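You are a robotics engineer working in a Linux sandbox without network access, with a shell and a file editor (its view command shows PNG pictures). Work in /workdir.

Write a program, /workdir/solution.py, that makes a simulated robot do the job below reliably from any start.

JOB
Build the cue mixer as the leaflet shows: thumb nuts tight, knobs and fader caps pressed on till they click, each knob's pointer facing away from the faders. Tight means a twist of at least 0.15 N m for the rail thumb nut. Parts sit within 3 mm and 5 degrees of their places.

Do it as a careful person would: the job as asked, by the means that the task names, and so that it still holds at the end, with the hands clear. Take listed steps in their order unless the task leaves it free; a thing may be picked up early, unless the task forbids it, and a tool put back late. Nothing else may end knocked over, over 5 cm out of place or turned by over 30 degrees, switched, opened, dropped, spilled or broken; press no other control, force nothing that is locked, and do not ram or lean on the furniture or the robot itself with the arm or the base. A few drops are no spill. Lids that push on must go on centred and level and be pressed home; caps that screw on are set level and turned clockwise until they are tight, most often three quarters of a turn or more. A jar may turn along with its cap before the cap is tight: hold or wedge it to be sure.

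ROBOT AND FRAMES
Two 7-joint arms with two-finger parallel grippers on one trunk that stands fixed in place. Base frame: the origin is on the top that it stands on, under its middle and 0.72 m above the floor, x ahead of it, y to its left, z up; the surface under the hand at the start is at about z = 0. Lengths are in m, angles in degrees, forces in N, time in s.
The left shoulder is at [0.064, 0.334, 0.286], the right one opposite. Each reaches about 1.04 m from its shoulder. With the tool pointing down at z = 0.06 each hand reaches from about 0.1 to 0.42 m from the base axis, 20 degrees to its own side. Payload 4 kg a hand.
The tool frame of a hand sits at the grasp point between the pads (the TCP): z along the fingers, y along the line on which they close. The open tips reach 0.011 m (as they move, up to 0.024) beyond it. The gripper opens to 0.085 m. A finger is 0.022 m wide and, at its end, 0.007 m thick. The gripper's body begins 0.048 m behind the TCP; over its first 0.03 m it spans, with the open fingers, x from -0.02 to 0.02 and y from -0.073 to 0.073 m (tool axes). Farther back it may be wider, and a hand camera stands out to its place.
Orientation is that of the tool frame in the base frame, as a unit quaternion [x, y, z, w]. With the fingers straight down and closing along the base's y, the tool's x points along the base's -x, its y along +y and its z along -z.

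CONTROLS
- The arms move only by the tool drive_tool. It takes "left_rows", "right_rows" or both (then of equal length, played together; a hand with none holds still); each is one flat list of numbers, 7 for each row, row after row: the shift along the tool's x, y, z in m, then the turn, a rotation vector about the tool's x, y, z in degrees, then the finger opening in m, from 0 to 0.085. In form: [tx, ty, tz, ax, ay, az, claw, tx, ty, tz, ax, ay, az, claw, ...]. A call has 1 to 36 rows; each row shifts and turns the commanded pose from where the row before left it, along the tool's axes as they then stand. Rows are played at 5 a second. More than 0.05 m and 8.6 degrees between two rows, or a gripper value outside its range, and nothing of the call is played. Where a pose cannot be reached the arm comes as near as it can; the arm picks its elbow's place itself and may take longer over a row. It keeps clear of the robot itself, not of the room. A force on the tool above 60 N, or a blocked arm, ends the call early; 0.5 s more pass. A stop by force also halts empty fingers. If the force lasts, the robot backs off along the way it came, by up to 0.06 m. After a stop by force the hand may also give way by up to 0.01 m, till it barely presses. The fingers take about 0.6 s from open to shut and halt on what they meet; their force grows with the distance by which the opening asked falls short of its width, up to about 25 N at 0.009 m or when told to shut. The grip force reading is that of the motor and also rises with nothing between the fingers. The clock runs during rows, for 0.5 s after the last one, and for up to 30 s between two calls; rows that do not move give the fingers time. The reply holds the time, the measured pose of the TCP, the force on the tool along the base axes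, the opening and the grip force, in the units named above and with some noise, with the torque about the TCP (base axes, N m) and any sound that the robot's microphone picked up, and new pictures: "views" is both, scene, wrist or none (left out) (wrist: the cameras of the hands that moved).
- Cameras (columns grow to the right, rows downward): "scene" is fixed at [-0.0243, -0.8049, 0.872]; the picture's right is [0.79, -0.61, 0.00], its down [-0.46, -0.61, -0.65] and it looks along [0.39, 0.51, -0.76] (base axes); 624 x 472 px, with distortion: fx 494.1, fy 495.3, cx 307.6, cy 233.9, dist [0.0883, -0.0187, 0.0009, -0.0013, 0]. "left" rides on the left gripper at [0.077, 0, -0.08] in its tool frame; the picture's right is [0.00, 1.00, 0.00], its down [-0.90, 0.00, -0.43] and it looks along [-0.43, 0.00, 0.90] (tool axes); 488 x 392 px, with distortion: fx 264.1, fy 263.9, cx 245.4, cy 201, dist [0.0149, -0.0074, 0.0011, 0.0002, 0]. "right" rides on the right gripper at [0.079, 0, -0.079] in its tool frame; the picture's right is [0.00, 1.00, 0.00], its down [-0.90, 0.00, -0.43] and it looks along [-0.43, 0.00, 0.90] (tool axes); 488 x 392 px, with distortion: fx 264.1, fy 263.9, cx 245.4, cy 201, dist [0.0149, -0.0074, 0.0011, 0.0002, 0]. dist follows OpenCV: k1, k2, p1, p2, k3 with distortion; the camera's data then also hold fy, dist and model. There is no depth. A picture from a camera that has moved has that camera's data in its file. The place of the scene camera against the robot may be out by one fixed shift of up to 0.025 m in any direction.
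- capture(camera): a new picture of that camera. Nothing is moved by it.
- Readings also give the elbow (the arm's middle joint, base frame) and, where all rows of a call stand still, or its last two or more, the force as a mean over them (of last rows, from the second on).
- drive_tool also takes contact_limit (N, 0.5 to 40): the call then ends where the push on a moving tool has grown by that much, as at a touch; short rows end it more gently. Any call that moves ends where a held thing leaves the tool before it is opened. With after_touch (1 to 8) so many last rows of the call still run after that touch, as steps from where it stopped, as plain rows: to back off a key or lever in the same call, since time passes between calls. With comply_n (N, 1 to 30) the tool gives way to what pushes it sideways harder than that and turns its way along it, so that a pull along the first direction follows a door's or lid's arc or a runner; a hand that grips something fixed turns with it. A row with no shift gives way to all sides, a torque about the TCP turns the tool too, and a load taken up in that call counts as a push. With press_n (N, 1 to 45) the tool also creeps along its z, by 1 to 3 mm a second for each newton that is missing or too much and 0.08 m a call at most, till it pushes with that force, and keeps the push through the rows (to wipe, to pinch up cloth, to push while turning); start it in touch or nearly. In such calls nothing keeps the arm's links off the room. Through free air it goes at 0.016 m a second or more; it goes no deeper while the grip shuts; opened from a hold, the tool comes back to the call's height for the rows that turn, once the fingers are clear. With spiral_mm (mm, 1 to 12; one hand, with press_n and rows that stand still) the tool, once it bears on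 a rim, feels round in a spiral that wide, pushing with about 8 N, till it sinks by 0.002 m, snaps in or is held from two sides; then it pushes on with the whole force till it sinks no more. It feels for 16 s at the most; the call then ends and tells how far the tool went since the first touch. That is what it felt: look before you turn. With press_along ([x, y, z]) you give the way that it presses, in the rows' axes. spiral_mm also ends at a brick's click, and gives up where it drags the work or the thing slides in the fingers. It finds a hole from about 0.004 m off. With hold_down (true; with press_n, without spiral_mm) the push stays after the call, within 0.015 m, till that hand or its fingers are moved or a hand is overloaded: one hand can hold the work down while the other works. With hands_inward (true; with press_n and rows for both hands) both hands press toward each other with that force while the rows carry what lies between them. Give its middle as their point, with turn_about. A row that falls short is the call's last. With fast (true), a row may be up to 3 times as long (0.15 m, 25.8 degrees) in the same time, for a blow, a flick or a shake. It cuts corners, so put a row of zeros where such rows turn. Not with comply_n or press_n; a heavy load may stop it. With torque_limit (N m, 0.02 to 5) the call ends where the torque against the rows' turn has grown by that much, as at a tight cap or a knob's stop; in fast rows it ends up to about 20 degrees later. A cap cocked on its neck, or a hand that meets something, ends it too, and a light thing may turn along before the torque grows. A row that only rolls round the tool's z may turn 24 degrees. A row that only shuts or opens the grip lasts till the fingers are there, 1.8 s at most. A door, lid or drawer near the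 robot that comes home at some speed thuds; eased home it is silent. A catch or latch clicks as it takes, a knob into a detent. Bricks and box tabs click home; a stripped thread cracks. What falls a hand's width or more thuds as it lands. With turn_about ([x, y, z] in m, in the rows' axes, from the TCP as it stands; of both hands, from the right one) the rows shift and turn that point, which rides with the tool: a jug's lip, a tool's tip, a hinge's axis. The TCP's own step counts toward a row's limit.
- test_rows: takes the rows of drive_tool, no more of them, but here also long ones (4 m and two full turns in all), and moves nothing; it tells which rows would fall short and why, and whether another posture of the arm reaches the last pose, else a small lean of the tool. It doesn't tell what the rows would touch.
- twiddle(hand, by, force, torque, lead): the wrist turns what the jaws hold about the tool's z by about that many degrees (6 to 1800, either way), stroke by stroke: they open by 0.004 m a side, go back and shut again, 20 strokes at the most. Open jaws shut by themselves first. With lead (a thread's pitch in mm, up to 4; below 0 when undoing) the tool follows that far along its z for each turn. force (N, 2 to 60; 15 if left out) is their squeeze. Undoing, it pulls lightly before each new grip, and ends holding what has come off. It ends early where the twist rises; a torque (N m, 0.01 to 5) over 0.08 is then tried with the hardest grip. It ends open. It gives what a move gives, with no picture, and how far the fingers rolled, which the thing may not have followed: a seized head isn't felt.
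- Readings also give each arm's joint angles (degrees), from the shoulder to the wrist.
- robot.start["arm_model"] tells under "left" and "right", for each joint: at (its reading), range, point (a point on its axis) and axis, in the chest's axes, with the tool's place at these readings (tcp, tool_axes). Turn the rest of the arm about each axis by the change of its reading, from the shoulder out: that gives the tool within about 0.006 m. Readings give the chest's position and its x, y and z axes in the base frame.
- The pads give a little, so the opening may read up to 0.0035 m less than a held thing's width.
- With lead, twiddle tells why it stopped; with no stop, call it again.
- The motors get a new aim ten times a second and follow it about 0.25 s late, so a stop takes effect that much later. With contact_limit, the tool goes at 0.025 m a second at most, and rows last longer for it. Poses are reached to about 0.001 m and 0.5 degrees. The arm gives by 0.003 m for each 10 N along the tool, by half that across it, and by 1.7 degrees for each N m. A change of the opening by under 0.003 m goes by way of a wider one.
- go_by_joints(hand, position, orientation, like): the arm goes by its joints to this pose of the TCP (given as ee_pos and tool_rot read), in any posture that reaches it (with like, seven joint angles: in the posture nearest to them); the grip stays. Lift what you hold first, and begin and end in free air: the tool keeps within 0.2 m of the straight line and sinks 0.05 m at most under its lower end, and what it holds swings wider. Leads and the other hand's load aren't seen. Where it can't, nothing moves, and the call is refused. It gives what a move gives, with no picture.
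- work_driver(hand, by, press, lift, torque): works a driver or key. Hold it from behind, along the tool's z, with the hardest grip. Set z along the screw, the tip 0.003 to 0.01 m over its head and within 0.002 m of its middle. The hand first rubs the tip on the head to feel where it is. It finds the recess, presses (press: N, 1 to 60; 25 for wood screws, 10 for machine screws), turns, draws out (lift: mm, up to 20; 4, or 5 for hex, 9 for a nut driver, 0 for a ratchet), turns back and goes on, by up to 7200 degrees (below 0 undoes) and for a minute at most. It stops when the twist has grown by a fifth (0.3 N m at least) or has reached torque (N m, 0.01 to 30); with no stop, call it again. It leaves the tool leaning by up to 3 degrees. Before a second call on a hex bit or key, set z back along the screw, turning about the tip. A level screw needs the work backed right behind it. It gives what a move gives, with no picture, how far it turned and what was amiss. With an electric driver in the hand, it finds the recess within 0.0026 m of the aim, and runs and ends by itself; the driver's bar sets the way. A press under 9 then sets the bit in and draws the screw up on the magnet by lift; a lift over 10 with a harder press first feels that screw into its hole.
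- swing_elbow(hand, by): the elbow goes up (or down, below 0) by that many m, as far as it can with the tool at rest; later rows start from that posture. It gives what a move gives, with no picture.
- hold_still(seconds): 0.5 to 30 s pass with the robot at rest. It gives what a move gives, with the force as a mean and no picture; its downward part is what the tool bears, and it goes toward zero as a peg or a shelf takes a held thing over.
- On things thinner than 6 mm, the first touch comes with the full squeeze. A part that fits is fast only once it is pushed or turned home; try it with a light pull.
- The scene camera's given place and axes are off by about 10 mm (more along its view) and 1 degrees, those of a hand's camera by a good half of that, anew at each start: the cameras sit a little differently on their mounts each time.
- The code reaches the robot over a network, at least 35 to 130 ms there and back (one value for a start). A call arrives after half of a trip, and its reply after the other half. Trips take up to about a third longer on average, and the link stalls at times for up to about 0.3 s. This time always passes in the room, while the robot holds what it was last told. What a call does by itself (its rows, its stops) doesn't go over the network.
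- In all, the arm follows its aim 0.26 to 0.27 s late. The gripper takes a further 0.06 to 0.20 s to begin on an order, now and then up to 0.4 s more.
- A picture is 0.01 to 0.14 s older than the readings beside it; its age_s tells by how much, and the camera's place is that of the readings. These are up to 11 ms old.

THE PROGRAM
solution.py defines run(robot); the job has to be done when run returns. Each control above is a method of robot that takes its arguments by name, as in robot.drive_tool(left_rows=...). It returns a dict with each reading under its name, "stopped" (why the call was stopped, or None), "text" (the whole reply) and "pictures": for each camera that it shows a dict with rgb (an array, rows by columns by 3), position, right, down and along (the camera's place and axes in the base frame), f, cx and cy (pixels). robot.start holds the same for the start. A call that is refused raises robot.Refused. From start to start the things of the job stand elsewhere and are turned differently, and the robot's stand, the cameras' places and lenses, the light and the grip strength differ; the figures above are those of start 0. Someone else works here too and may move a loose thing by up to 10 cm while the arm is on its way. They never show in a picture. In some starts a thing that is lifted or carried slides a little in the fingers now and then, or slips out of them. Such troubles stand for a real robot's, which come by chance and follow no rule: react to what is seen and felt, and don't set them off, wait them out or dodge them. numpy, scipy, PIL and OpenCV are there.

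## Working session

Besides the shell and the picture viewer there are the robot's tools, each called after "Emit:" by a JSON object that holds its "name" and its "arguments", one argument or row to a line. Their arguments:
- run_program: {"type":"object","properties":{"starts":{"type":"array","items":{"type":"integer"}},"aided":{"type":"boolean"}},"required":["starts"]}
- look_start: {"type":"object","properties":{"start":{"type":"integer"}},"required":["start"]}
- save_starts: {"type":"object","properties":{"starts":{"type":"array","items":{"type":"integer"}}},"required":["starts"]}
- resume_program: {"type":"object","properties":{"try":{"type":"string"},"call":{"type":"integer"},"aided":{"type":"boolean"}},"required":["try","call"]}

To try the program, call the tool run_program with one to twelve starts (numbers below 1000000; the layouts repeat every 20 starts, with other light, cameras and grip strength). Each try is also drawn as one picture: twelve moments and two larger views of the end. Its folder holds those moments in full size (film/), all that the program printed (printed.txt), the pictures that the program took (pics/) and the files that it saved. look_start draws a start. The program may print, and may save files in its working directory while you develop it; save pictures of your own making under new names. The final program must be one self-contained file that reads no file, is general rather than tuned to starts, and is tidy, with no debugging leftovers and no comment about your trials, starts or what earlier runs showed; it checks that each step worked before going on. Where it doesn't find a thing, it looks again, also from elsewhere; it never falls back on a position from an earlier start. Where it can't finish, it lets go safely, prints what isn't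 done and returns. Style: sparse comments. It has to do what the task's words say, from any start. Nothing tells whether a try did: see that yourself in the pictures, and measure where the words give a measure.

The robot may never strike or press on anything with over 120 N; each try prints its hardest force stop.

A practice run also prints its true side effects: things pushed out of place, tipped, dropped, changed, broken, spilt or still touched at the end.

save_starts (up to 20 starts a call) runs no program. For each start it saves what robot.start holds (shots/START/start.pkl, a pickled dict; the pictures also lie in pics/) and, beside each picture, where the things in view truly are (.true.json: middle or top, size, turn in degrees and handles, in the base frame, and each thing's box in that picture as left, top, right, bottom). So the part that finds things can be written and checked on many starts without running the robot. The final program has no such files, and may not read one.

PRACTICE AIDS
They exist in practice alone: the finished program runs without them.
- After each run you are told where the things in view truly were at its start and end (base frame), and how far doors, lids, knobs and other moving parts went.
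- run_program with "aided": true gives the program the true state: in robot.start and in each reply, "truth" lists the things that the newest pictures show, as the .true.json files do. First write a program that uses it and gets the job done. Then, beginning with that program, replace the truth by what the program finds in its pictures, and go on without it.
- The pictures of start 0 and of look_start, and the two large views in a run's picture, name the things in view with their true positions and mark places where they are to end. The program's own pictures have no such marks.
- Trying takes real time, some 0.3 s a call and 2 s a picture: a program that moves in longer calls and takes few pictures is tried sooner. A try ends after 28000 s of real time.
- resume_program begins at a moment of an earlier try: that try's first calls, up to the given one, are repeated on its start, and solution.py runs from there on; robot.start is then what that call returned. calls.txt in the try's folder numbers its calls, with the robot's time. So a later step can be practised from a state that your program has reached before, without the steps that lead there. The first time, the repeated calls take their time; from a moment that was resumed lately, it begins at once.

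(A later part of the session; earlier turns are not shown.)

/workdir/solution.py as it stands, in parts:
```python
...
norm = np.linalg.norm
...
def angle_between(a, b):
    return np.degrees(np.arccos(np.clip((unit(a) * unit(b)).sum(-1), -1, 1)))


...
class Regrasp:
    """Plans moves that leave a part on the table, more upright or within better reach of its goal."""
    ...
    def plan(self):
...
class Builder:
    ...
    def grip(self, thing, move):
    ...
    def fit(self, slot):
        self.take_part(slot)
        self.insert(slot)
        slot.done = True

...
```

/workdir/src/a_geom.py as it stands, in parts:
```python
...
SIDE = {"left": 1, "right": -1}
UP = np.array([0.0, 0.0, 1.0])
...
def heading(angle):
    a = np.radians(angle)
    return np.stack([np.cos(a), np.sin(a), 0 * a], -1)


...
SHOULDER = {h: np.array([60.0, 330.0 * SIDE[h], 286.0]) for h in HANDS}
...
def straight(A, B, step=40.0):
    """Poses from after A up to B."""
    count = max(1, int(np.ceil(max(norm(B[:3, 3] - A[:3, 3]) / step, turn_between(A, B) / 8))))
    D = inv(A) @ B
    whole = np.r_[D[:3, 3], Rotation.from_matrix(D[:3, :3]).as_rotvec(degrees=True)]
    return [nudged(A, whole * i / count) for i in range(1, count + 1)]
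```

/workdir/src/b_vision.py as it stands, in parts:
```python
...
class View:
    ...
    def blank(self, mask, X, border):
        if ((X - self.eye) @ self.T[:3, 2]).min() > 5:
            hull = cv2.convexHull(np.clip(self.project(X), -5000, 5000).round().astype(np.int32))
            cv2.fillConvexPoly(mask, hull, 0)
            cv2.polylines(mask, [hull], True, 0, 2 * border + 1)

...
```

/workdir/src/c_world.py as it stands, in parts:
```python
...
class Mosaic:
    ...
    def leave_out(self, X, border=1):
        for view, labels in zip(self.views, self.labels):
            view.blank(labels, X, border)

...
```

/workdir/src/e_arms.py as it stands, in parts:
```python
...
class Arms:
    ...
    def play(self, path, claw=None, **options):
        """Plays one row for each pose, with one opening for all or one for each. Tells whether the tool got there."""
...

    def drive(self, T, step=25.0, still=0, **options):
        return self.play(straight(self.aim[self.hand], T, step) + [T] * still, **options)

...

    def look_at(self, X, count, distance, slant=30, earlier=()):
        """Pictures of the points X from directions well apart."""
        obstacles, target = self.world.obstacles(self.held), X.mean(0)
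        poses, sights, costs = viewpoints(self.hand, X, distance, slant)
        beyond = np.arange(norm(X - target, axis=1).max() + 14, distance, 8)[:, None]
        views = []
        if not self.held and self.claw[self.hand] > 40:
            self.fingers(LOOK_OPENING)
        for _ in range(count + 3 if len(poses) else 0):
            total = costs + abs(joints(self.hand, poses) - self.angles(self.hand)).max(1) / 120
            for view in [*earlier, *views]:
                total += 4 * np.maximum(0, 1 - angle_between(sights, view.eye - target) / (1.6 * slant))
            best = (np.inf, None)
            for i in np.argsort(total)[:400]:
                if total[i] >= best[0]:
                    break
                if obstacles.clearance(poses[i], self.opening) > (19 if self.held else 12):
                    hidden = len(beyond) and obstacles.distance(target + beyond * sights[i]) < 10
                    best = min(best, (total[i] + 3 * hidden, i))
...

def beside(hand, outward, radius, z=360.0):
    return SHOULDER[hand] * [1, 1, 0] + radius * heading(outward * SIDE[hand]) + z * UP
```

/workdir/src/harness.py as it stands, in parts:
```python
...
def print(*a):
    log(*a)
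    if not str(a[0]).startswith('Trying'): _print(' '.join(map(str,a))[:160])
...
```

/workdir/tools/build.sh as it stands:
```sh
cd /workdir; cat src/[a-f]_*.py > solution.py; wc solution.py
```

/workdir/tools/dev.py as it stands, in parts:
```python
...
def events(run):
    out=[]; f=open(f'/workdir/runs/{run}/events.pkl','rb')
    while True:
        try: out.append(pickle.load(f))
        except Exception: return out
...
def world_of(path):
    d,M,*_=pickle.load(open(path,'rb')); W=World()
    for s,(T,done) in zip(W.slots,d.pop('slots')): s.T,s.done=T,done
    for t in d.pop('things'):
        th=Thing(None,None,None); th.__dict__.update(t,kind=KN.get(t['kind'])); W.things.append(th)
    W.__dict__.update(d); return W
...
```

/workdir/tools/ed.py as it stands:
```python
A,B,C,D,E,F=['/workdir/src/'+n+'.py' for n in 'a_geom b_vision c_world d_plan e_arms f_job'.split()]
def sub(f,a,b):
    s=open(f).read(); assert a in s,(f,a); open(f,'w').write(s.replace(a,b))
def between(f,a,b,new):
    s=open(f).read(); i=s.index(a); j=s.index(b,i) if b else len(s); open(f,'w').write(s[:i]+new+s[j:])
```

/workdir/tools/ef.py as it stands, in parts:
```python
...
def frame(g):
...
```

```bash
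cd /workdir && cat src/c_world.py
```

```text
# ---------------------------------------------------------------- colours

# Log of red over green, of blue over green and of green, each less the table's.
PAINTS = {"table": [(0, 0, 0.1), (0, 0, -0.4), (0, 0.01, -0.9)],
          "board": [(0.23, -0.28, 0.15), (0.27, -0.34, -0.3), (0.13, -0.16, -0.1), (0.22, -0.25, -0.8)],
          "grey": [(0.055, 0.1, 0.15), (0.055, 0.1, -0.2), (0, 0.15, 0.55)],
          "black": [(0.06, 0.08, -0.7), (0.05, 0.06, -1.4), (0.15, -0.05, -1.2)],
          "cream": [(0.11, -0.08, 0.33), (0.04, -0.04, 0.55)],
          "paper": [(0.13, 0.03, 0.2)],
          "green": [(-0.34, -0.33, -0.05), (-0.2, -0.2, 0.2)],
          "yellow": [(0.22, -0.68, 0.25), (0.32, -0.65, -0.5), (0.1, -0.42, 0.45), (0.2, -0.5, -0.9)],
          "orange": [(0.62, -0.45, -0.3), (0.5, -0.35, 0.1), (0.65, -0.4, -1)],
          "red": [(0.85, -0.03, -0.7), (0.45, 0.02, -0.1)],
          "blue": [(-0.27, 0.5, -0.5), (-0.1, 0.4, 0.1)]}
LABELS = list(PAINTS)
SHOWS_AS = {"brass": ["yellow", "cream"], "steel": ["grey"], "black": ["black", "grey"], "ground": ["table", "board"],
            "print": ["paper", "cream"], "any": LABELS[2:]}


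def chroma(rgb):
    r, g, b = np.moveaxis(log_colour(rgb), -1, 0)
    return np.stack([r - g, b - g, g], -1)


def table_colour(views):
    """The commonest bright colour in the views."""
    C = np.concatenate([chroma(cv2.blur(v.rgb, (5, 5))[::4, ::4])[v.clear[::4, ::4] > 0] for v in views])
    C = C[C[:, 2] > np.percentile(C[:, 2], 90) - 0.5]
    counts, a, b = np.histogram2d(C[:, 0], C[:, 1], bins=120, range=[(-0.6, 0.6), (-0.8, 0.4)])
    i, j = np.unravel_index(ndimage.gaussian_filter(counts, 1).argmax(), counts.shape)
    return np.median(C[norm(C[:, :2] - [a[i], b[j]], axis=1) < 0.05], 0)


def paint_of(view, rgb):
    """The nearest paint to each of a 2-D array of colours."""
    weights = np.float32([1, 1, 0.03])
    paints = np.float32([paint for name in LABELS for paint in PAINTS[name]])
    owners = np.uint8([i for i, name in enumerate(LABELS) for _ in PAINTS[name]])
    return np.array([owners[(2 * row @ (paints * weights).T - paints ** 2 @ weights).argmax(1)]
                     for row in chroma(rgb) - np.float32(view.mount.table_colour)])


def paint_labels(view):
    labels = paint_of(view, cv2.GaussianBlur(view.rgb, (0, 0), 0.7))
    green = np.ascontiguousarray(view.rgb[..., 1])
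    labels[counts_as("ground")[labels] & (green < 0.55 * cv2.medianBlur(green, 31))] = LABELS.index("black")
    return labels


def counts_as(colour):
    return np.array([name in SHOWS_AS.get(colour, [colour]) for name in LABELS])


def share_showing(colour, views, X):
    hits = [counts_as(colour)[paint_of(v, v.sample(v.project(X)[None]))[0]][v.shows(X)] for v in views]
    return np.concatenate(hits + [[False]]).mean()


class Mosaic:
    """What share of the views show each colour over each cell of the table. Known things are left out."""

    CELL = 4.0
    CORNER = np.array([-220.0, -1100.0])
    SIZE = (330, 550)

    def __init__(self, views):
        self.views = views
        self.labels = [(paint_labels(view) + 1) * view.clear for view in views]
        self.cache = {}

    @classmethod
    def point(cls, cells, z):
        xy = cls.CORNER + cls.CELL * np.asarray(cells)
        return np.concatenate([xy, np.full(xy.shape[:-1] + (1,), z)], -1)

    @classmethod
    def cell(cls, X):
        at = np.clip(((X[..., :2] - cls.CORNER) / cls.CELL).round().astype(int), 0, np.array(cls.SIZE) - 1)
        return at[..., 0], at[..., 1]

    def leave_out(self, X, border=1):
        for view, labels in zip(self.views, self.labels):
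            view.blank(labels, X, border)

    def share(self, colour, z):
        """The share of the views that show the colour, and how many views see the cell."""
        if z not in self.cache:
            X = self.point(np.moveaxis(np.indices(self.SIZE), 0, -1), z)
            self.cache = {z: [view.lookup(np.arange(view.clear.size, dtype=np.int32).reshape(view.clear.shape),
                                          view.project(X)) for view in self.views]}
        found = np.array([labels.take(at) for labels, at in zip(self.labels, self.cache[z])])
        seen = (found > 0).sum(0).astype(np.float32)
        return np.r_[False, counts_as(colour)][found].sum(0).astype(np.float32) / np.maximum(seen, 1), seen

    def contrast(self, share, length, width, yaws, apart=1):
        """How much more of the share lies in a rectangle than round it, at its best yaw."""
        reach = int((length / 2 + 16) / self.CELL)
        X = grid(*[np.arange(-reach, reach + 1) * self.CELL] * 2, [0])
        maps = []
        for yaw in yaws:
            out = (abs(apply(pose(yaw=-yaw), X)[:, :2]) - [length / 2, width / 2]).max(1).reshape(2 * reach + 1, -1)
            inside, around = out <= 0, (out > 7) & (out <= 15)
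            maps.append(cv2.filter2D(share, -1, np.float32(inside / inside.sum() - apart * around / around.sum())))
        return np.max(maps, 0), np.asarray(yaws)[np.argmax(maps, 0)]

    def peaks(self, score, least, apart):
        found = []
        cells = np.argwhere((score > least) & (score >= ndimage.maximum_filter(score, 3)))
        for cell in sorted(cells, key=lambda c: -score[tuple(c)]):
            if all(norm(cell - other) * self.CELL > apart for other in found):
                found.append(cell)
        return [tuple(cell) for cell in found]


# ---------------------------------------------------------------- parts and their places

class Kind:
    """hold: middle of what the fingers pinch; depth: how far the tips go past it; widths: across its y and x;
    spins: turns about z that leave it the same; entry: how far over its seat it first meets the mixer."""

    def __init__(self, name, shape, hold, depth, widths, spins=(0,), entry=0.0):
        self.name, self.shape, self.hold, self.depth = name, shape, np.array(hold, float), depth
        self.widths, self.spins, self.entry = widths, np.array(spins, float), entry
        self.round = widths[0] == widths[1]
        self.small = shape.radius < 20


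STRIP = Kind("strip", STRIP_SHAPE, (0, -6, 14), 5, (12, 14), entry=24)
RAIL = Kind("rail", RAIL_SHAPE, (0, 0, 0), 2.7, (16, None), (0, 180), 18)
NUT = Kind("thumb nut", NUT_SHAPE, (0, 0, 2.5), 5, (21.7, 21.7), range(0, 360, 30), 9)
KNOB = Kind("knob", KNOB_SHAPE, (0, 0, 0), 4, (18.4, 18.4), entry=11.2)
CAP = Kind("fader cap", CAP_SHAPE, (0, 0, 0), 4, (22, 16), (0, 180), 9.4)
FRAME = Kind("frame", BARE_FRAME, (0, 0, 30), 6, (None, 7))
SMALL_KINDS = {"red": (KNOB, CAP), "blue": (KNOB, CAP), "black": (KNOB, CAP), "orange": (CAP,), "brass": (NUT,)}


class Thing:
    """A loose part. A small one has no kind until it has been looked at closely."""

    def __init__(self, kind, colour, T, certainty=1.0):
        self.kind, self.colour, self.T, self.certainty, self.trouble = kind, colour, T, certainty, 0

    @property
    def middle(self):
        return self.T[:3, 3]

    def points(self):
        return apply(self.T, self.kind.shape.solid if self.kind else lathe([(13, -6), (13, 3), (13, 12), (4, 12)], 16))


class Slot:
    def __init__(self, kind, colour, xyz):
        self.kind, self.colour, self.T = kind, colour, pose(xyz)
        self.done = self.doubtful = self.latched = self.weak = False

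    @property
    def loose(self):
        return self.kind in (KNOB, CAP) and not self.latched

    def __str__(self):
        return f"{self.colour} {self.kind.name} at ({self.T[0, 3]:.0f}, {self.T[1, 3]:.0f})"


def leaflet_steps():
    """The places on the frame, in the leaflet's order."""
    knobs = ("red", "blue", "black")
    return ([Slot(STRIP, colour, (x, 0, 34)) for x, colour in zip(BAYS, ("cream", "green", "yellow", "grey"))]
            + [Slot(RAIL, "steel", (0, y, 45.4)) for y in (82, -82)]
            + [Slot(NUT, "brass", (x, y, 57.5)) for x, y in STUDS]
            + [Slot(KNOB, colour, (x, y, 52)) for y in (57, 22) for x, colour in zip(BAYS, knobs)]
            + [Slot(CAP, colour, (x, -47, 48.1)) for x, colour in zip(BAYS, knobs + ("orange",))])


# ---------------------------------------------------------------- recognising parts

def line_contrast(views, T, X, across):
    """How much brighter each line of points X on the part's top is than its flanks, and how well the top is seen."""
    total, weight = np.zeros(len(X)), 0.0
    for view in views:
        middle = apply(T, X.mean((0, 1)))
        facing = unit(view.eye - middle) @ T[:3, 2] - 0.2
        if facing > 0 and view.shows(middle):
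            on, a, b = (view.sample(view.project(apply(T, X + s * across[:, None]))).mean(2) for s in (0, 1, -1))
            level = 0.5 * np.exp(view.mount.table_colour[2]) + 0.5 * np.median(a + b) / 2
            total += facing * np.median(on - np.where(on > (a + b) / 2, np.maximum(a, b), np.minimum(a, b)), 1) / level
            weight += facing
    return total / max(weight, 1e-6), weight


def aligned_pointer(colour, views, T):
    """The knob's pose turned so that its y lies on the stripe over its top and side, and how clear that stripe is."""
    m, turns, total = POINTER.marks, T @ pose(yaw=np.arange(0, 360, 3.0)), 0.0
    for view in views:
        on, a, b = (log_colour(view.sample(view.project(apply(turns, m[:, :3] + [s, 0, 0]))).min(2)) for s in (0, 2.3, -2.3))
        facing = (unit(apply(inv(turns), view.eye)[:, None] - m[:, :3]) * m[:, 6:9]).sum(2) > 0.3
        total += (np.tanh((on - np.maximum(a, b)) / 0.2).clip(-0.2) * facing).mean(1) / len(views)
    total = ndimage.gaussian_filter1d(total, 1, mode="wrap")
    T = turns[total.argmax()]
    stripe, aside = (POINTER_EDGES, 1.2) if len(views) == 1 else (POINTER, 0.1)
    fit = refine(stripe, TINTS[colour], views, T, (2, 1.5, 1.5), (aside, aside, 0.3, 0.1, 0.1, 20), T)[0]
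    return T @ pose(yaw=azimuth(T[:3, :3].T @ fit[:3, 0])), total.max()


def markings(kind, views, T):
    """Evidence that the part's printed side and ends are the way round that T has them."""
    if kind is KNOB:
        angles = np.arange(0, 360, 4.0)
        spokes = heading(angles + 90)[:, None] * np.linspace(2, 7, 7)[:, None] + 9.2 * UP
        contrast, seen = line_contrast(views, T, spokes, 2.6 * heading(angles))
        return seen * np.tanh((contrast.max() - 0.07) / 0.07)
    if kind is CAP:
        contrast, seen = line_contrast(views, T, grid(np.linspace(-5, 5, 7), [0], [7.2])[None], 2.6 * heading([90]))
        return seen * np.tanh((contrast[0] - 0.05) / 0.07)
    if kind is STRIP:
        slot = grid([0], np.r_[-68:-53:2, -40:-26:2], [6.7])
        contrast, seen = line_contrast(views, T, slot[None], 4 * heading([0]))
        return -seen * contrast[0] * (not lies_on_side(kind, T))
    if kind is NUT:
        spokes = apply(T, heading(np.arange(0, 360, 15))[:, None] * np.linspace(5, 9, 6)[:, None] + 7.5 * UP)
        return sum(0.3 * np.tanh((0.45 - np.ptp(log_colour(view.sample(view.project(spokes))), axis=1).mean()) / 0.2)
                   for view in views if unit(view.eye - T[:3, 3]) @ T[:3, 2] > 0.4)
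    return 0.0


def colour_match(shape, colour, views, T):
    middle = shape.hull.mean(0)
    inner = middle + np.concatenate([(shape.hull - middle) * k for k in (0.45, 0.6, 0.75)])
    return min(1.0, share_showing(colour, views, apply(T, inner)) / 0.5)


def lies_on_side(kind, T):
    return kind is STRIP and abs(T[2, 0]) > 0.87


def judge(kind, colour, views, T):
    """Refines a pose and gives it with a score of how well edges and colours agree."""
    shape, tint = (STRIP_BODY, "steel") if lies_on_side(kind, T) else (kind.shape, colour)
    T, quality = refine(shape, TINTS[tint], views, T, (3, 2, 1.5, 1.5) if kind.small else (7, 5, 3, 2, 1.5, 1.5))
    if shape is STRIP_BODY:
        panel = grid([21 * np.sign(T[2, 0])], np.arange(-85, 86, 5), [5.5])
        quality *= np.interp(share_showing(colour, views, apply(T, panel)), [0, 0.4], [0.6, 1])
    else:
        quality *= colour_match(shape, colour, views, T)
        quality *= 1.0 if kind.small else share_showing("any", views, apply(T, 0.8 * shape.solid[::7])) ** 2
    sunk = max(0.0, -2.5 - apply(T, shape.solid)[:, 2].min())
    return quality / (1 + sunk / 3), T


def right_way_round(kind, colour, views, T):
    """Among the poses with the same outline, the one that the markings and the part's footing speak for."""
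    body = pose(kind.shape.hull.mean(0) * (kind is not KNOB))
    twins = [T @ body @ pose(yaw=yaw, roll=roll) @ inv(body)
             for roll in (0, 180) for yaw in ((0, 180) if kind is STRIP else (0,))]
    options = []
    for twin in twins:
        score, twin = judge(kind, colour, views, twin)
        options.append((score + markings(kind, views, twin) + 0.1 * twin[2, 2], score, twin))
    _, score, T = max(options, key=lambda option: option[0])
    return score, T


def resting_turns(kind, yaws, flat):
    """Ways that a part may stand (flat), or lie and lean."""
    if flat:
        return pose(roll=[0, 180]) if kind is NUT else pose(yaw=[0.0] if kind.round else yaws)
    if kind.round:
        yaw, pitch = grid(np.arange(0, 360, 20), np.arange(22.5, 181 if kind is NUT else 91, 22.5)).T
        return pose(yaw=yaw, pitch=pitch) @ pose(yaw=-yaw)
    if kind is CAP:
        leans = [(0, r) for r in (-60, -30, 30, 60, 90)] + [(p, 0) for p in (-60, -30, 30, 60, 90)]
        return np.concatenate([pose(0 * UP, yaws, *lean) for lean in leans])
    if kind is STRIP:
        yaw, pitch, roll = grid(yaws, [-14, 0, 14], [-50, -22, 0, 22, 50]).T
        return pose(yaw=yaw, roll=pitch) @ pose(pitch=roll)
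    return pose(0 * UP, *grid(yaws, [-16, -8, 0, 8, 16], [0, 45, 90, 135]).T)


def recognise(kinds, colour, views, near, reach, enough=0.72):
    """The best of the kinds within reach of a rough pose, as score, kind and pose."""
    best = (0.0, None, None)
    for flat in (True, False):
        for kind in kinds:
            step = 1.5 if kind.small else 4.0
            span = np.arange(-reach, reach + 0.1, step)
            centres = near[:3, 3] + grid(span, span, span[near[2, 3] + span > 3])
            yaws = np.arange(0, 180, 12.0) if kind.small else azimuth(near[:3, 0]) + np.arange(-12, 13, 3.0)
            found = search(kind.shape, TINTS[colour], views, centres, resting_turns(kind, yaws, flat), step)
            if kind is STRIP and not flat:
                lying = pose(0 * UP, *grid(np.r_[yaws, yaws + 180], [0], [-8, 0, 8]).T)[:, None] @ pose(pitch=[-82, 82])
                found += search(STRIP_BODY, TINTS["steel"], views, centres, lying.reshape(-1, 4, 4), step)
            for _, T in found:
                score, T = judge(kind, colour, views, T)
                if score > best[0]:
                    best = (score, kind, T)
        if best[0] > enough:
            break
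    if best[0] < 0.2:
        return best
    score, T = right_way_round(best[1], colour, views, best[2])
    T = settled(best[1], T)
    return score, best[1], aligned_pointer(colour, views, T)[0] if best[1] is KNOB else T


def pose_in_hand(thing, view, T):
< truncated lines 307-327 >
...()
    return there and off < (3 if slot.kind.small else 4) and turn_between(T, goal) < degrees


def settled(kind, T):
    """The pose without the small errors that resting flat on the table or a board rules out."""
    up = T[2, :3]
    rests = [UP, -UP] + ([unit(up * [1, 1, 0])] if kind.round else list(heading([0, 90, 180, 270])))
    rest = max(rests, key=lambda r: r @ up)
    if angle_between(rest, up) < (9 if kind.small else 1.5):
        T = nudged(T, np.r_[0, 0, 0, unit(np.cross(rest, up)) * angle_between(rest, up)])
        foot = apply(T, kind.shape.solid)[:, 2].min()
        for ground in (0, BOARD):
            if abs(foot - ground) < 2:
                T = shifted(T, (ground - foot) * UP)
    return T


# ---------------------------------------------------------------- what is where

BOARD = 9.0
ONE_SIDE = [0, 1, 2, 3, 8, 9, 10]
BULK_MARGINS = np.array([0, 0, 2, 4, 5, 5, 8])


def lowest_corners(boxes, up):
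    """How high over the TCP each of the hand's boxes or its mirror image ends, with that tool direction up."""
    up = np.where([False, True, False], -abs(up), up)
    return (boxes * up[..., None, None, :]).min(-2).sum(-1)


def fixed_points():
    """The arms' bases and the mast between them."""
    foot = [(r, 10) for r in range(0, 50, 10)]
    column = lathe(foot + [(52 if z < 190 else 72, z) for z in range(10, 390, 15)])
    mast = lathe(foot + [(52 if z < 95 else 30, z) for z in range(10, 760, 14)], 24)
    return [column + SHOULDER[hand] * [1, 1, 0] for hand in HANDS] + [mast, block((-130, -25, 95), (73, 25, 116), 10)]


class Obstacles:
    def __init__(self, points, shunned):
        self.points, self.shunned = np.concatenate(points), shunned
        self.tree = cKDTree(self.points[self.points[:, 2] > BOARD + 0.5])

    def clearance(self, T, opening, shut=None):
        """The least room round the hand, up to 20 mm."""
        boxes = gripper_boxes(opening, shut)[ONE_SIDE]
        room = T[2, 3] + lowest_corners(boxes, T[2, :3])
        X = apply(inv(T), self.points[self.points[:, 2] > room.min() - 28])
        X[:, 1] = abs(X[:, 1])
        X = X[(X[:, 1] < 100) & (abs(X[:, 0] - 30) < 105) & (X[:, 2] < 45)]
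        if len(X):
            room = np.minimum(room, np.maximum(boxes[:, None, 0] - X, X - boxes[:, None, 1]).max(2).min(1))
        return min((room - BULK_MARGINS).min(), 20.0)

    def distance(self, X):
        return min(self.tree.query(X, distance_upper_bound=40)[0].min(), 40.0)


class World:
    def __init__(self):
        self.frame = None
        self.slots = leaflet_steps()
        self.things, self.not_found, self.shunned = [], [], []
        self.fixed = fixed_points()
        self.leaflet, self.fence, self.clutter, self.racks = [], [], [], []
        self.top = self.table = self.boards = np.zeros(Mosaic.SIZE, bool)

    def mixer_points(self):
        return [apply(self.frame, BARE_FRAME.solid)] + [apply(self.frame @ slot.T, slot.kind.shape.solid)
                                                         for slot in self.slots if slot.done]

    def obstacles(self, but=None):
        mixer = [] if self.frame is None or (but and but.kind is FRAME) else self.mixer_points()
        fixed = self.fixed + self.leaflet + self.fence + self.clutter + [Mosaic.point(np.argwhere(self.boards), BOARD)]
        return Obstacles(fixed + mixer + [thing.points() for thing in self.things if thing is not but], self.shunned)

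    def free_room(self, but=None):
        """For each cell, the distance to the nearest thing, rail rack, or edge of a board or of the table."""
        free, points = self.table.copy(), self.obstacles(but).points
        for X in self.racks + [points[points[:, 2] != BOARD]]:
            free[Mosaic.cell(X)] = False
        return sum(ndimage.distance_transform_edt(free & level) for level in (self.boards, ~self.boards)) * Mosaic.CELL

    def outlying(self, X):
        """How far each point lies outside the part of the table that the big things span; below zero inside it."""
        known = np.concatenate(self.mixer_points() + self.leaflet + self.fixed[:2] + [Mosaic.point(np.argwhere(self.boards), 0)])
        outline = cv2.convexHull(known[known[:, 2] < 40, :2].astype(np.float32))
        return -np.array([cv2.pointPolygonTest(outline, (x, y), True) for x, y, _ in X])

    def on_mixer(self, at):
        return (abs(apply(inv(self.frame), at)[:2]) < [135, 108]).all()

    def rules_out(self, kind, T):
        """Whether what looks like a loose part there is one that is fitted already, or a feature of the mixer."""
        T = inv(self.frame) @ T
        if any(slot.done and slot.kind.small == kind.small and norm((slot.T - T)[:3, 3]) < 9 for slot in self.slots):
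            return True
        X = abs(apply(T, kind.shape.solid))
        sunk = (X < [125, 98, 35.5]).all(1).any() or (X < [86, 88, 38]).all(1).any()
        on_handle = norm(grid(BAYS, [0], [34]) + STRIP.hold - T[:3, 3], axis=1).min() < 11
        return kind is not STRIP and (sunk or on_handle)

    def hear(self, sounds, at):
        """Keeps track, by the sounds made at a place, of which knobs and caps are latched."""
        def distance(slot):
            return norm(apply(self.frame, slot.T[:3, 3]) - at)

        for sound in re.findall("snap|click|pop", sounds) if self.frame is not None else ():
            slots = [slot for slot in self.slots if (slot.latched if sound == "pop" else slot.loose) and distance(slot) < 90]
            if slots:
                min(slots, key=distance).latched = sound != "pop"

    def short_of(self, colour):
        wanted = sum(slot.colour == colour and not slot.done for slot in self.slots)
        return max(0, wanted - sum(thing.colour == colour for thing in self.things))

    def map_table(self, views):
        """Maps the table and all that stands and lies on it."""
        mosaic = Mosaic(views)
        self.things = []
        self.find_leaflet(mosaic)
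        table, seen = mosaic.share("table", 0)
        table = ndimage.binary_opening((table > 0.4) | (table * seen > 1.5), iterations=3)
        patches = ndimage.label(ndimage.binary_dilation(table, iterations=10))[0]
        table &= np.bincount(patches[table], minlength=patches.max() + 1)[patches] > 3000
        outline = cv2.convexHull(np.argwhere(table)[:, ::-1].astype(np.int32))
        self.top = cv2.fillConvexPoly(np.zeros(Mosaic.SIZE, np.uint8), outline, 1) > 0
        boards = np.zeros(Mosaic.SIZE, np.uint8)
        wood = ndimage.binary_opening((mosaic.share("board", BOARD)[0] > 0.5) & self.top)
        patches, count = ndimage.label(ndimage.binary_dilation(wood, iterations=7) & ~table)
        for i in range(1, count + 1):
            cells = np.argwhere(wood & (patches == i))
            if len(cells) > 400:
                cv2.fillConvexPoly(boards, cv2.convexHull(cells[:, ::-1].astype(np.int32)), 1)
        self.boards = boards > 0
        self.clutter = []
        self.find_long_parts(mosaic)
        self.things = [thing for thing in self.things if thing.certainty == 1]
        known = np.zeros(Mosaic.SIZE, bool)
        known[Mosaic.cell(self.obstacles().points)] = True
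        known = ndimage.binary_fill_holes(ndimage.binary_dilation(known, iterations=7))
        unknown = ndimage.binary_opening(self.top & (seen > 0) & ~table & ~known, iterations=6)
        unknown |= ndimage.maximum_filter(unknown, 41) & ~self.top
        self.clutter = [Mosaic.point(np.argwhere(unknown[::3, ::3]) * 3, z) for z in (20, 60, 100, 135)]
        self.table = self.top & ~unknown
        self.find_parts(views)

    def find_parts(self, views, anew=False):
        mosaic = Mosaic(views)
        self.things = [] if anew else self.things
        self.find_long_parts(mosaic)
        self.find_small_parts(mosaic)

    def find_leaflet(self, mosaic):
        """Takes the place and turn with the most paper on the leaflet's face and the least round it."""
        heights = np.array([4, 50, 110, 180])
        evidence = []
        for z in heights:
            paper, seen = mosaic.share("print", z)
            evidence.append(np.sqrt(seen) * (1.3 * paper - 0.3 - mosaic.share("table", z)[0]))
        inside, around = grid([0], np.arange(-200, 201, 20), heights), grid([0], [-255, -235, 235, 255], heights)
        X = np.concatenate([inside, around, grid([-20], np.arange(-200, 201, 20), heights[:1])])
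        X[:, 0] += 5 + X[:, 2] * np.tan(np.radians(LEAFLET_LEAN))
        weights = np.where(np.arange(len(X)) < len(inside), 1.0, -1.0)
        best = (0.0, None)
        for yaw in range(-100, 101, 4):
            moves = (apply(pose(yaw=yaw), X)[:, :2] / -Mosaic.CELL).round().astype(int)
            score = sum(w * np.roll(evidence[i], by, (0, 1)) for w, i, by in zip(weights, heights.searchsorted(X[:, 2]), moves))
            if score.max() > best[0]:
                best = (score.max(), pose(Mosaic.point(np.unravel_index(score.argmax(), Mosaic.SIZE), 0), yaw))
        if best[1] is not None:
            T = refine(LEAFLET, TINTS["paper"], mosaic.views, best[1], (9, 6, 4, 3, 2), (20, 20, 0.01, 0.01, 0.01, 5))[0]
            self.leaflet, self.fence = [apply(T, LEAFLET.solid)], [apply(T, block((160, -220, 285), (400, 220, 285), 20))]

    def leave_out_known(self, mosaic):
        for X in self.leaflet + [thing.points() for thing in self.things] + self.mixer_points():
            mosaic.leave_out(X)
        for hand in HANDS:
            mosaic.leave_out(lathe([(48, 0), (48, 200)]) + SHOULDER[hand] * [1, 1, 0])

    def doubt(self, colour, at):
        """How often a close look there has not found a part of that colour."""
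        return sum(c == colour and norm((at - where)[:2]) < 15 for c, where in self.not_found)

    def identify(self, thing, views):
        """Updates a part's kind, colour and pose from close views. If it is not there, it is struck off."""
        guesses = [(thing.colour, 0.45 if thing.colour == "black" else 0.33)]
        if thing.kind is None:
            guesses += [(colour, 0.55) for colour in SMALL_KINDS
                        if colour != thing.colour and share_showing(colour, views, ring(thing.middle, 6)) > 0.2]
        for colour, least in guesses if len(views) > 1 else ():
            kinds = SMALL_KINDS.get(colour, [thing.kind])
            score, kind, T = recognise(kinds, colour, views, thing.T, 12 if kinds[0].small else 20)
            if score > least and not self.rules_out(kind, T):
                thing.kind, thing.colour, thing.T, thing.certainty = kind, colour, T, 1.0
                self.things = [t for t in self.things if t is thing or norm(t.middle - thing.middle) > 12]
                return True
        self.things.remove(thing)
        self.not_found.append((thing.colour, thing.middle))
        return False

    def find_long_parts(self, mosaic):
        self.leave_out_known(mosaic)
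        wanted = dict.fromkeys((slot.kind, slot.colour) for slot in self.slots[::-1] if not slot.kind.small)
        for own_colour, (kind, colour) in itertools.product((True, False), wanted):
            for _ in range(self.short_of(colour)):
                share = mosaic.share(colour if own_colour else "any", 30)[0] * self.top
                score, yaws = mosaic.contrast(share, *((170, 36) if kind is STRIP else (220, 14)), range(0, 180, 6))
                best = (0.7 if own_colour else 0.5, None)
                for cell in mosaic.peaks(score, 0.25, 30)[:3]:
                    T = pose(Mosaic.point(cell, 26), yaws[cell] - 90 * (kind is STRIP))
                    views = sorted(mosaic.views, key=lambda v: angle_between(v.eye - T[:3, 3], UP) / 200
                                   - v.shows(apply(T, kind.shape.solid[::9])).mean())
                    quality, _, fit = recognise([kind], colour, views[:3], T, 20, 0.45)
                    if fit is not None and any(norm(thing.middle - fit[:3, 3]) < 12 for thing in self.things):
                        quality = min(quality, 0.3)
                    merit = (score[cell] + quality) / (1 + 0.5 * self.doubt(colour, T[:3, 3]))
                    if merit > best[0]:
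                        best = (merit, Thing(kind, colour, fit) if quality > 0.4 else Thing(kind, colour, T, 0.6))
                    if merit > 1:
                        break
                if best[1] is not None:
                    self.things.append(best[1])
                    mosaic.leave_out(best[1].points())

    def find_small_parts(self, mosaic):
        taken = np.zeros(Mosaic.SIZE, bool)
        points = self.obstacles().points
        for X in self.leaflet + [points[(points[:, 2] > BOARD + 0.5) & (points[:, 2] < 90)]]:
            taken[Mosaic.cell(X)] = True
        taken = ndimage.binary_erosion(ndimage.binary_fill_holes(ndimage.binary_dilation(taken, iterations=4)), iterations=3)
        allowed = ndimage.binary_erosion(self.table, iterations=4) & ~taken
        allowed &= ndimage.uniform_filter(mosaic.share("ground", 9)[0], 15) > 0.25
        spots = []
        for z, colour in itertools.product((9, 18), SMALL_KINDS):
            share, seen = mosaic.share(colour, z)
            score = mosaic.contrast(share, 16, 16, [0], 2)[0] * allowed * seen / (seen + 0.3)
            spots += [(score[cell], colour, Mosaic.point(cell, z)) for cell in mosaic.peaks(score, 0.33, 17)]
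        for score, colour, at in sorted(spots, key=lambda spot: -spot[0]):
            if self.doubt(colour, at) < 3 and all(norm((at - thing.middle)[:2]) > 17 for thing in self.things):
                self.things.append(Thing(None, colour, pose(at), score))

    def find_on_mixer(self, slot, views, least):
        """Adds the likeliest part for the slot that lies loose on or against the mixer."""
        kind, colour = slot.kind, slot.colour
        step, tile, heights = (3, 48, np.arange(46, 62, 3)) if kind.small else (5, 70, np.arange(25, 71, 7.5))
        turns = resting_turns(kind, np.arange(0, 180, 18 if kind.small else 4), True)
        if kind.small:
            turns = np.concatenate([turns, resting_turns(kind, np.arange(0, 180, 30), False)[::3 if kind.round else 1]])
        span = np.arange(-tile / 2, tile / 2, step)
        found = []
        for middle in apply(self.frame, tile * grid(np.arange(-2.5, 3), np.arange(-2, 3), [0])):
            found += search(kind.shape, TINTS[colour], views, middle + grid(span, span, heights), turns, step, 2)
        found = [T for _, T in sorted(found, key=lambda fit: -fit[0]) if not self.rules_out(kind, shifted(T, 4 * UP))]
        best = (least, None)
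        for near in [self.frame @ slot.T] + found[:8]:
            score, _, T = recognise([kind], colour, views, near, 6 if kind.small else 16)
            if score > best[0] and not self.rules_out(kind, T):
                best = max(best, (score / (1 + 0.3 * self.doubt(colour, T[:3, 3])), T), key=lambda fit: fit[0])
        if best[1] is not None and all(norm(thing.middle - best[1][:3, 3]) > 9 for thing in self.things):
            self.things.append(Thing(kind, colour, best[1], 0.5))
```

```bash
cd /workdir && sed -n '/^def find_frame/,/^def /p' src/b_vision.py && python3 - <<'EOF'
exec(open('tools/ed.py').read())
sub(C,"""    def leave_out(self, X, border=1):
        for view, labels in zip(self.views, self.labels):
            view.blank(labels, X, border)""","""    def leave_out(self, X):
        for view, labels in zip(self.views, self.labels):
            view.blank(labels, X, 1)""")
sub(E,"""    def drive(self, T, step=25.0, still=0, **options):
        return self.play(straight(self.aim[self.hand], T, step) + [T] * still, **options)""","""    def drive(self, T, step=25.0, **options):
        return self.play(straight(self.aim[self.hand], T, step), **options)""")
sub(E,"slant=30, earlier=()):","slant):")
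sub(E,"for view in [*earlier, *views]:","for view in views:")
sub(E,"""def beside(hand, outward, radius, z=360.0):
    return SHOULDER[hand] * [1, 1, 0] + radius * heading(outward * SIDE[hand]) + z * UP""","""def beside(hand, outward, radius):
    return SHOULDER[hand] * [1, 1, 0] + radius * heading(outward * SIDE[hand]) + 360 * UP""")
EOF
grep -n "look_at(" src/*.py; grep -n "def blank" -A6 src/b_vision.py; cat tools/smoke.py | head -40
```

```text
def find_frame(shape, views):
    """The frame's pose from the view that shows it best, or None."""
    found = []
    for view in views:
        along = view.T[:3, 2]
        below = view.eye - along * (view.eye[2] - 38) / along[2]
        centres = grid(np.arange(-330, 331, 8), np.arange(-330, 331, 8), [-38]) + below
        centres = centres[view.shows(centres + 38 * UP)]
        turns = pose(yaw=np.arange(0, 360, 4))
        found += [(score, view, T) for score, T in search(FRAME_TRIM, TINTS["wood"], [view], centres, turns, 8, 2)]
    fits = [frame_in_view(shape, view, T) for _, view, T in sorted(found, key=lambda fit: -fit[0])[:6]]
    quality, T = max(fits + [(0.45, None)], key=lambda fit: fit[0])
    return None if T is None else pose(T[:3, 3] * [1, 1, 0], azimuth(T[:3, 0]))


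def frame_near(views, frame, step):
src/e_arms.py:134:    def look_at(self, X, count, distance, slant):
src/f_job.py:124:            close += arms.look_at(apply(world.frame, grid([-125, 0, 125], [-98, 0, 98], [39])), 5, 265, 24)
src/f_job.py:169:            views = self.arms.look_at(apply(thing.T, 1.05 * thing.kind.shape.hull), 3, 235, 32)
src/f_job.py:171:            views = self.arms.look_at(ring(thing.middle, 22, 6), 3, 205, 32)
src/f_job.py:179:            views = arms.look_at(apply(world.frame, grid([-125, 0, 125], [-98, 0, 98], [39])), count, distance, 22)
src/f_job.py:197:        views = self.arms.look_at(ring(at * [1, 1, 0], 150, 10), 4, 340, 24)
src/f_job.py:456:                closer = self.arms.look_at(outline, 3, 200 if slot.kind.small else 240, 26)
39:    def blank(self, mask, X, border):
40-        if ((X - self.eye) @ self.T[:3, 2]).min() > 5:
41-            hull = cv2.convexHull(np.clip(self.project(X), -5000, 5000).round().astype(np.int32))
42-            cv2.fillConvexPoly(mask, hull, 0)
43-            cv2.polylines(mask, [hull], True, 0, 2 * border + 1)
44-
45-    def project(self, X):
"""Kinematic fake robot: goes where it is told, shows the nearest recorded picture."""
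import sys,os,runpy,pickle,copy,numpy as np
from scipy.spatial.transform import Rotation as Ro
os.makedirs('/tmp/smoke',exist_ok=True); os.chdir('/tmp/smoke')
f=open('/workdir/runs/%s/rec.pkl'%(sys.argv[1] if len(sys.argv)>1 else '025_start55'),'rb'); R=[]
for i in range(230):
    try: R.append(pickle.load(f))
    except EOFError: break
N=int(sys.argv[2]) if len(sys.argv)>2 else 110
class Done(BaseException): pass
class Robot:
    class Refused(Exception): pass
    def __init__(s): s.start=R[0][2]; s.r=dict(s.start,pictures={},stopped=None,text=''); s.n=0
    def tick(s):
        s.n+=1; s.r=dict(s.r,pictures={})
        if s.n>N: raise Done
    def go_by_joints(s,hand,position,orientation,like):
        s.tick()
        if s.n%23==0: s.r[hand+'_joint angles']=list(like); raise s.Refused('no way')
        s.r.update({hand+'_ee_pos':position,hand+'_tool_rot':orientation,hand+'_joint angles':like}); return s.r
    def drive_tool(s,views=None,**k):
        s.tick(); h='left' if 'left_rows' in k else 'right'; p=np.array(s.r[h+'_ee_pos']); q=Ro.from_quat(s.r[h+'_tool_rot'])
        for row in np.reshape(k[h+'_rows'],(-1,7)):
            assert k.get('fast') or np.linalg.norm(row[:3])<.05 and np.linalg.norm(row[3:6])<8.6,row
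            p=p+q.apply(row[:3]); q=q*Ro.from_rotvec(row[3:6],degrees=True)
        s.r.update({h+'_ee_pos':list(p),h+'_tool_rot':list(q.as_quat()),h+'_opening':row[6]})
        if views:
            b=min((r for _,_,r,_ in R[1:] if not isinstance(r,str) and h in r['pictures']),key=lambda r:np.linalg.norm(r[h+'_ee_pos']-p)+.1*(Ro.from_quat(r[h+'_tool_rot']).inv()*q).magnitude())
            s.r.update({k:v for k,v in b.items() if k.startswith(h) or k=='pictures'})
        return s.r
try: runpy.run_path('/workdir/solution.py')['run'](Robot())
except Done: print('smoke ok')
```

```bash
cd /workdir && python3 - <<'EOF'
exec(open('tools/ed.py').read())
sub(B,"    quality, T = max(fits + [(0.45, None)], key=lambda fit: fit[0])\n","    T = max(fits + [(0.45, None)], key=lambda fit: fit[0])[1]\n")
EOF
bash tools/build.sh && python3 tools/unused.py && cp solution.py /tmp/solution_039_clean.py && python3 tools/smoke.py 027_start65 130 | tail -3
cat > /tmp/r5.py <<'EOF'
exec(open('/workdir/tools/dev.py').read())
run='038_start96'
W=world_of(f'/workdir/runs/{run}/state171.pkl')
e=[e for e in events(run) if e['tag']=='pick' and e['n']==177][0]
th=min(W.things,key=lambda t:norm(t.middle-e['T'][:3,3])); th.T=e['T']; W.shunned=[]
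for k in range(3):
    t=time.time(); m=Regrasp(W,th,W.frame@W.slots[3].T,dict(left=0,right=.5)).plan()
    print(m.hand,180-angle_between(m.grip[:3,2],UP),m.target[:3,3],angle_between(m.target[:3,2],UP),m.cost,time.time()-t); W.shunned.append(th.T@m.grip)
EOF
python3 /tmp/r5.py
```

```text
  2113  12911 104364 solution.py
longest 130
Trying again: the grip missed the part
Trying again: the grip missed the part
smoke ok
left 89.99999999999999 [332.   28.   30.5] 90.0 6.169649379970493 0.41985201835632324
left 89.99999999999999 [332.   28.   30.5] 90.0 7.8497061212794526 1.6367485523223877
left 72.0 [332.   28.   30.5] 90.0 9.409691129534412 5.338339567184448
```

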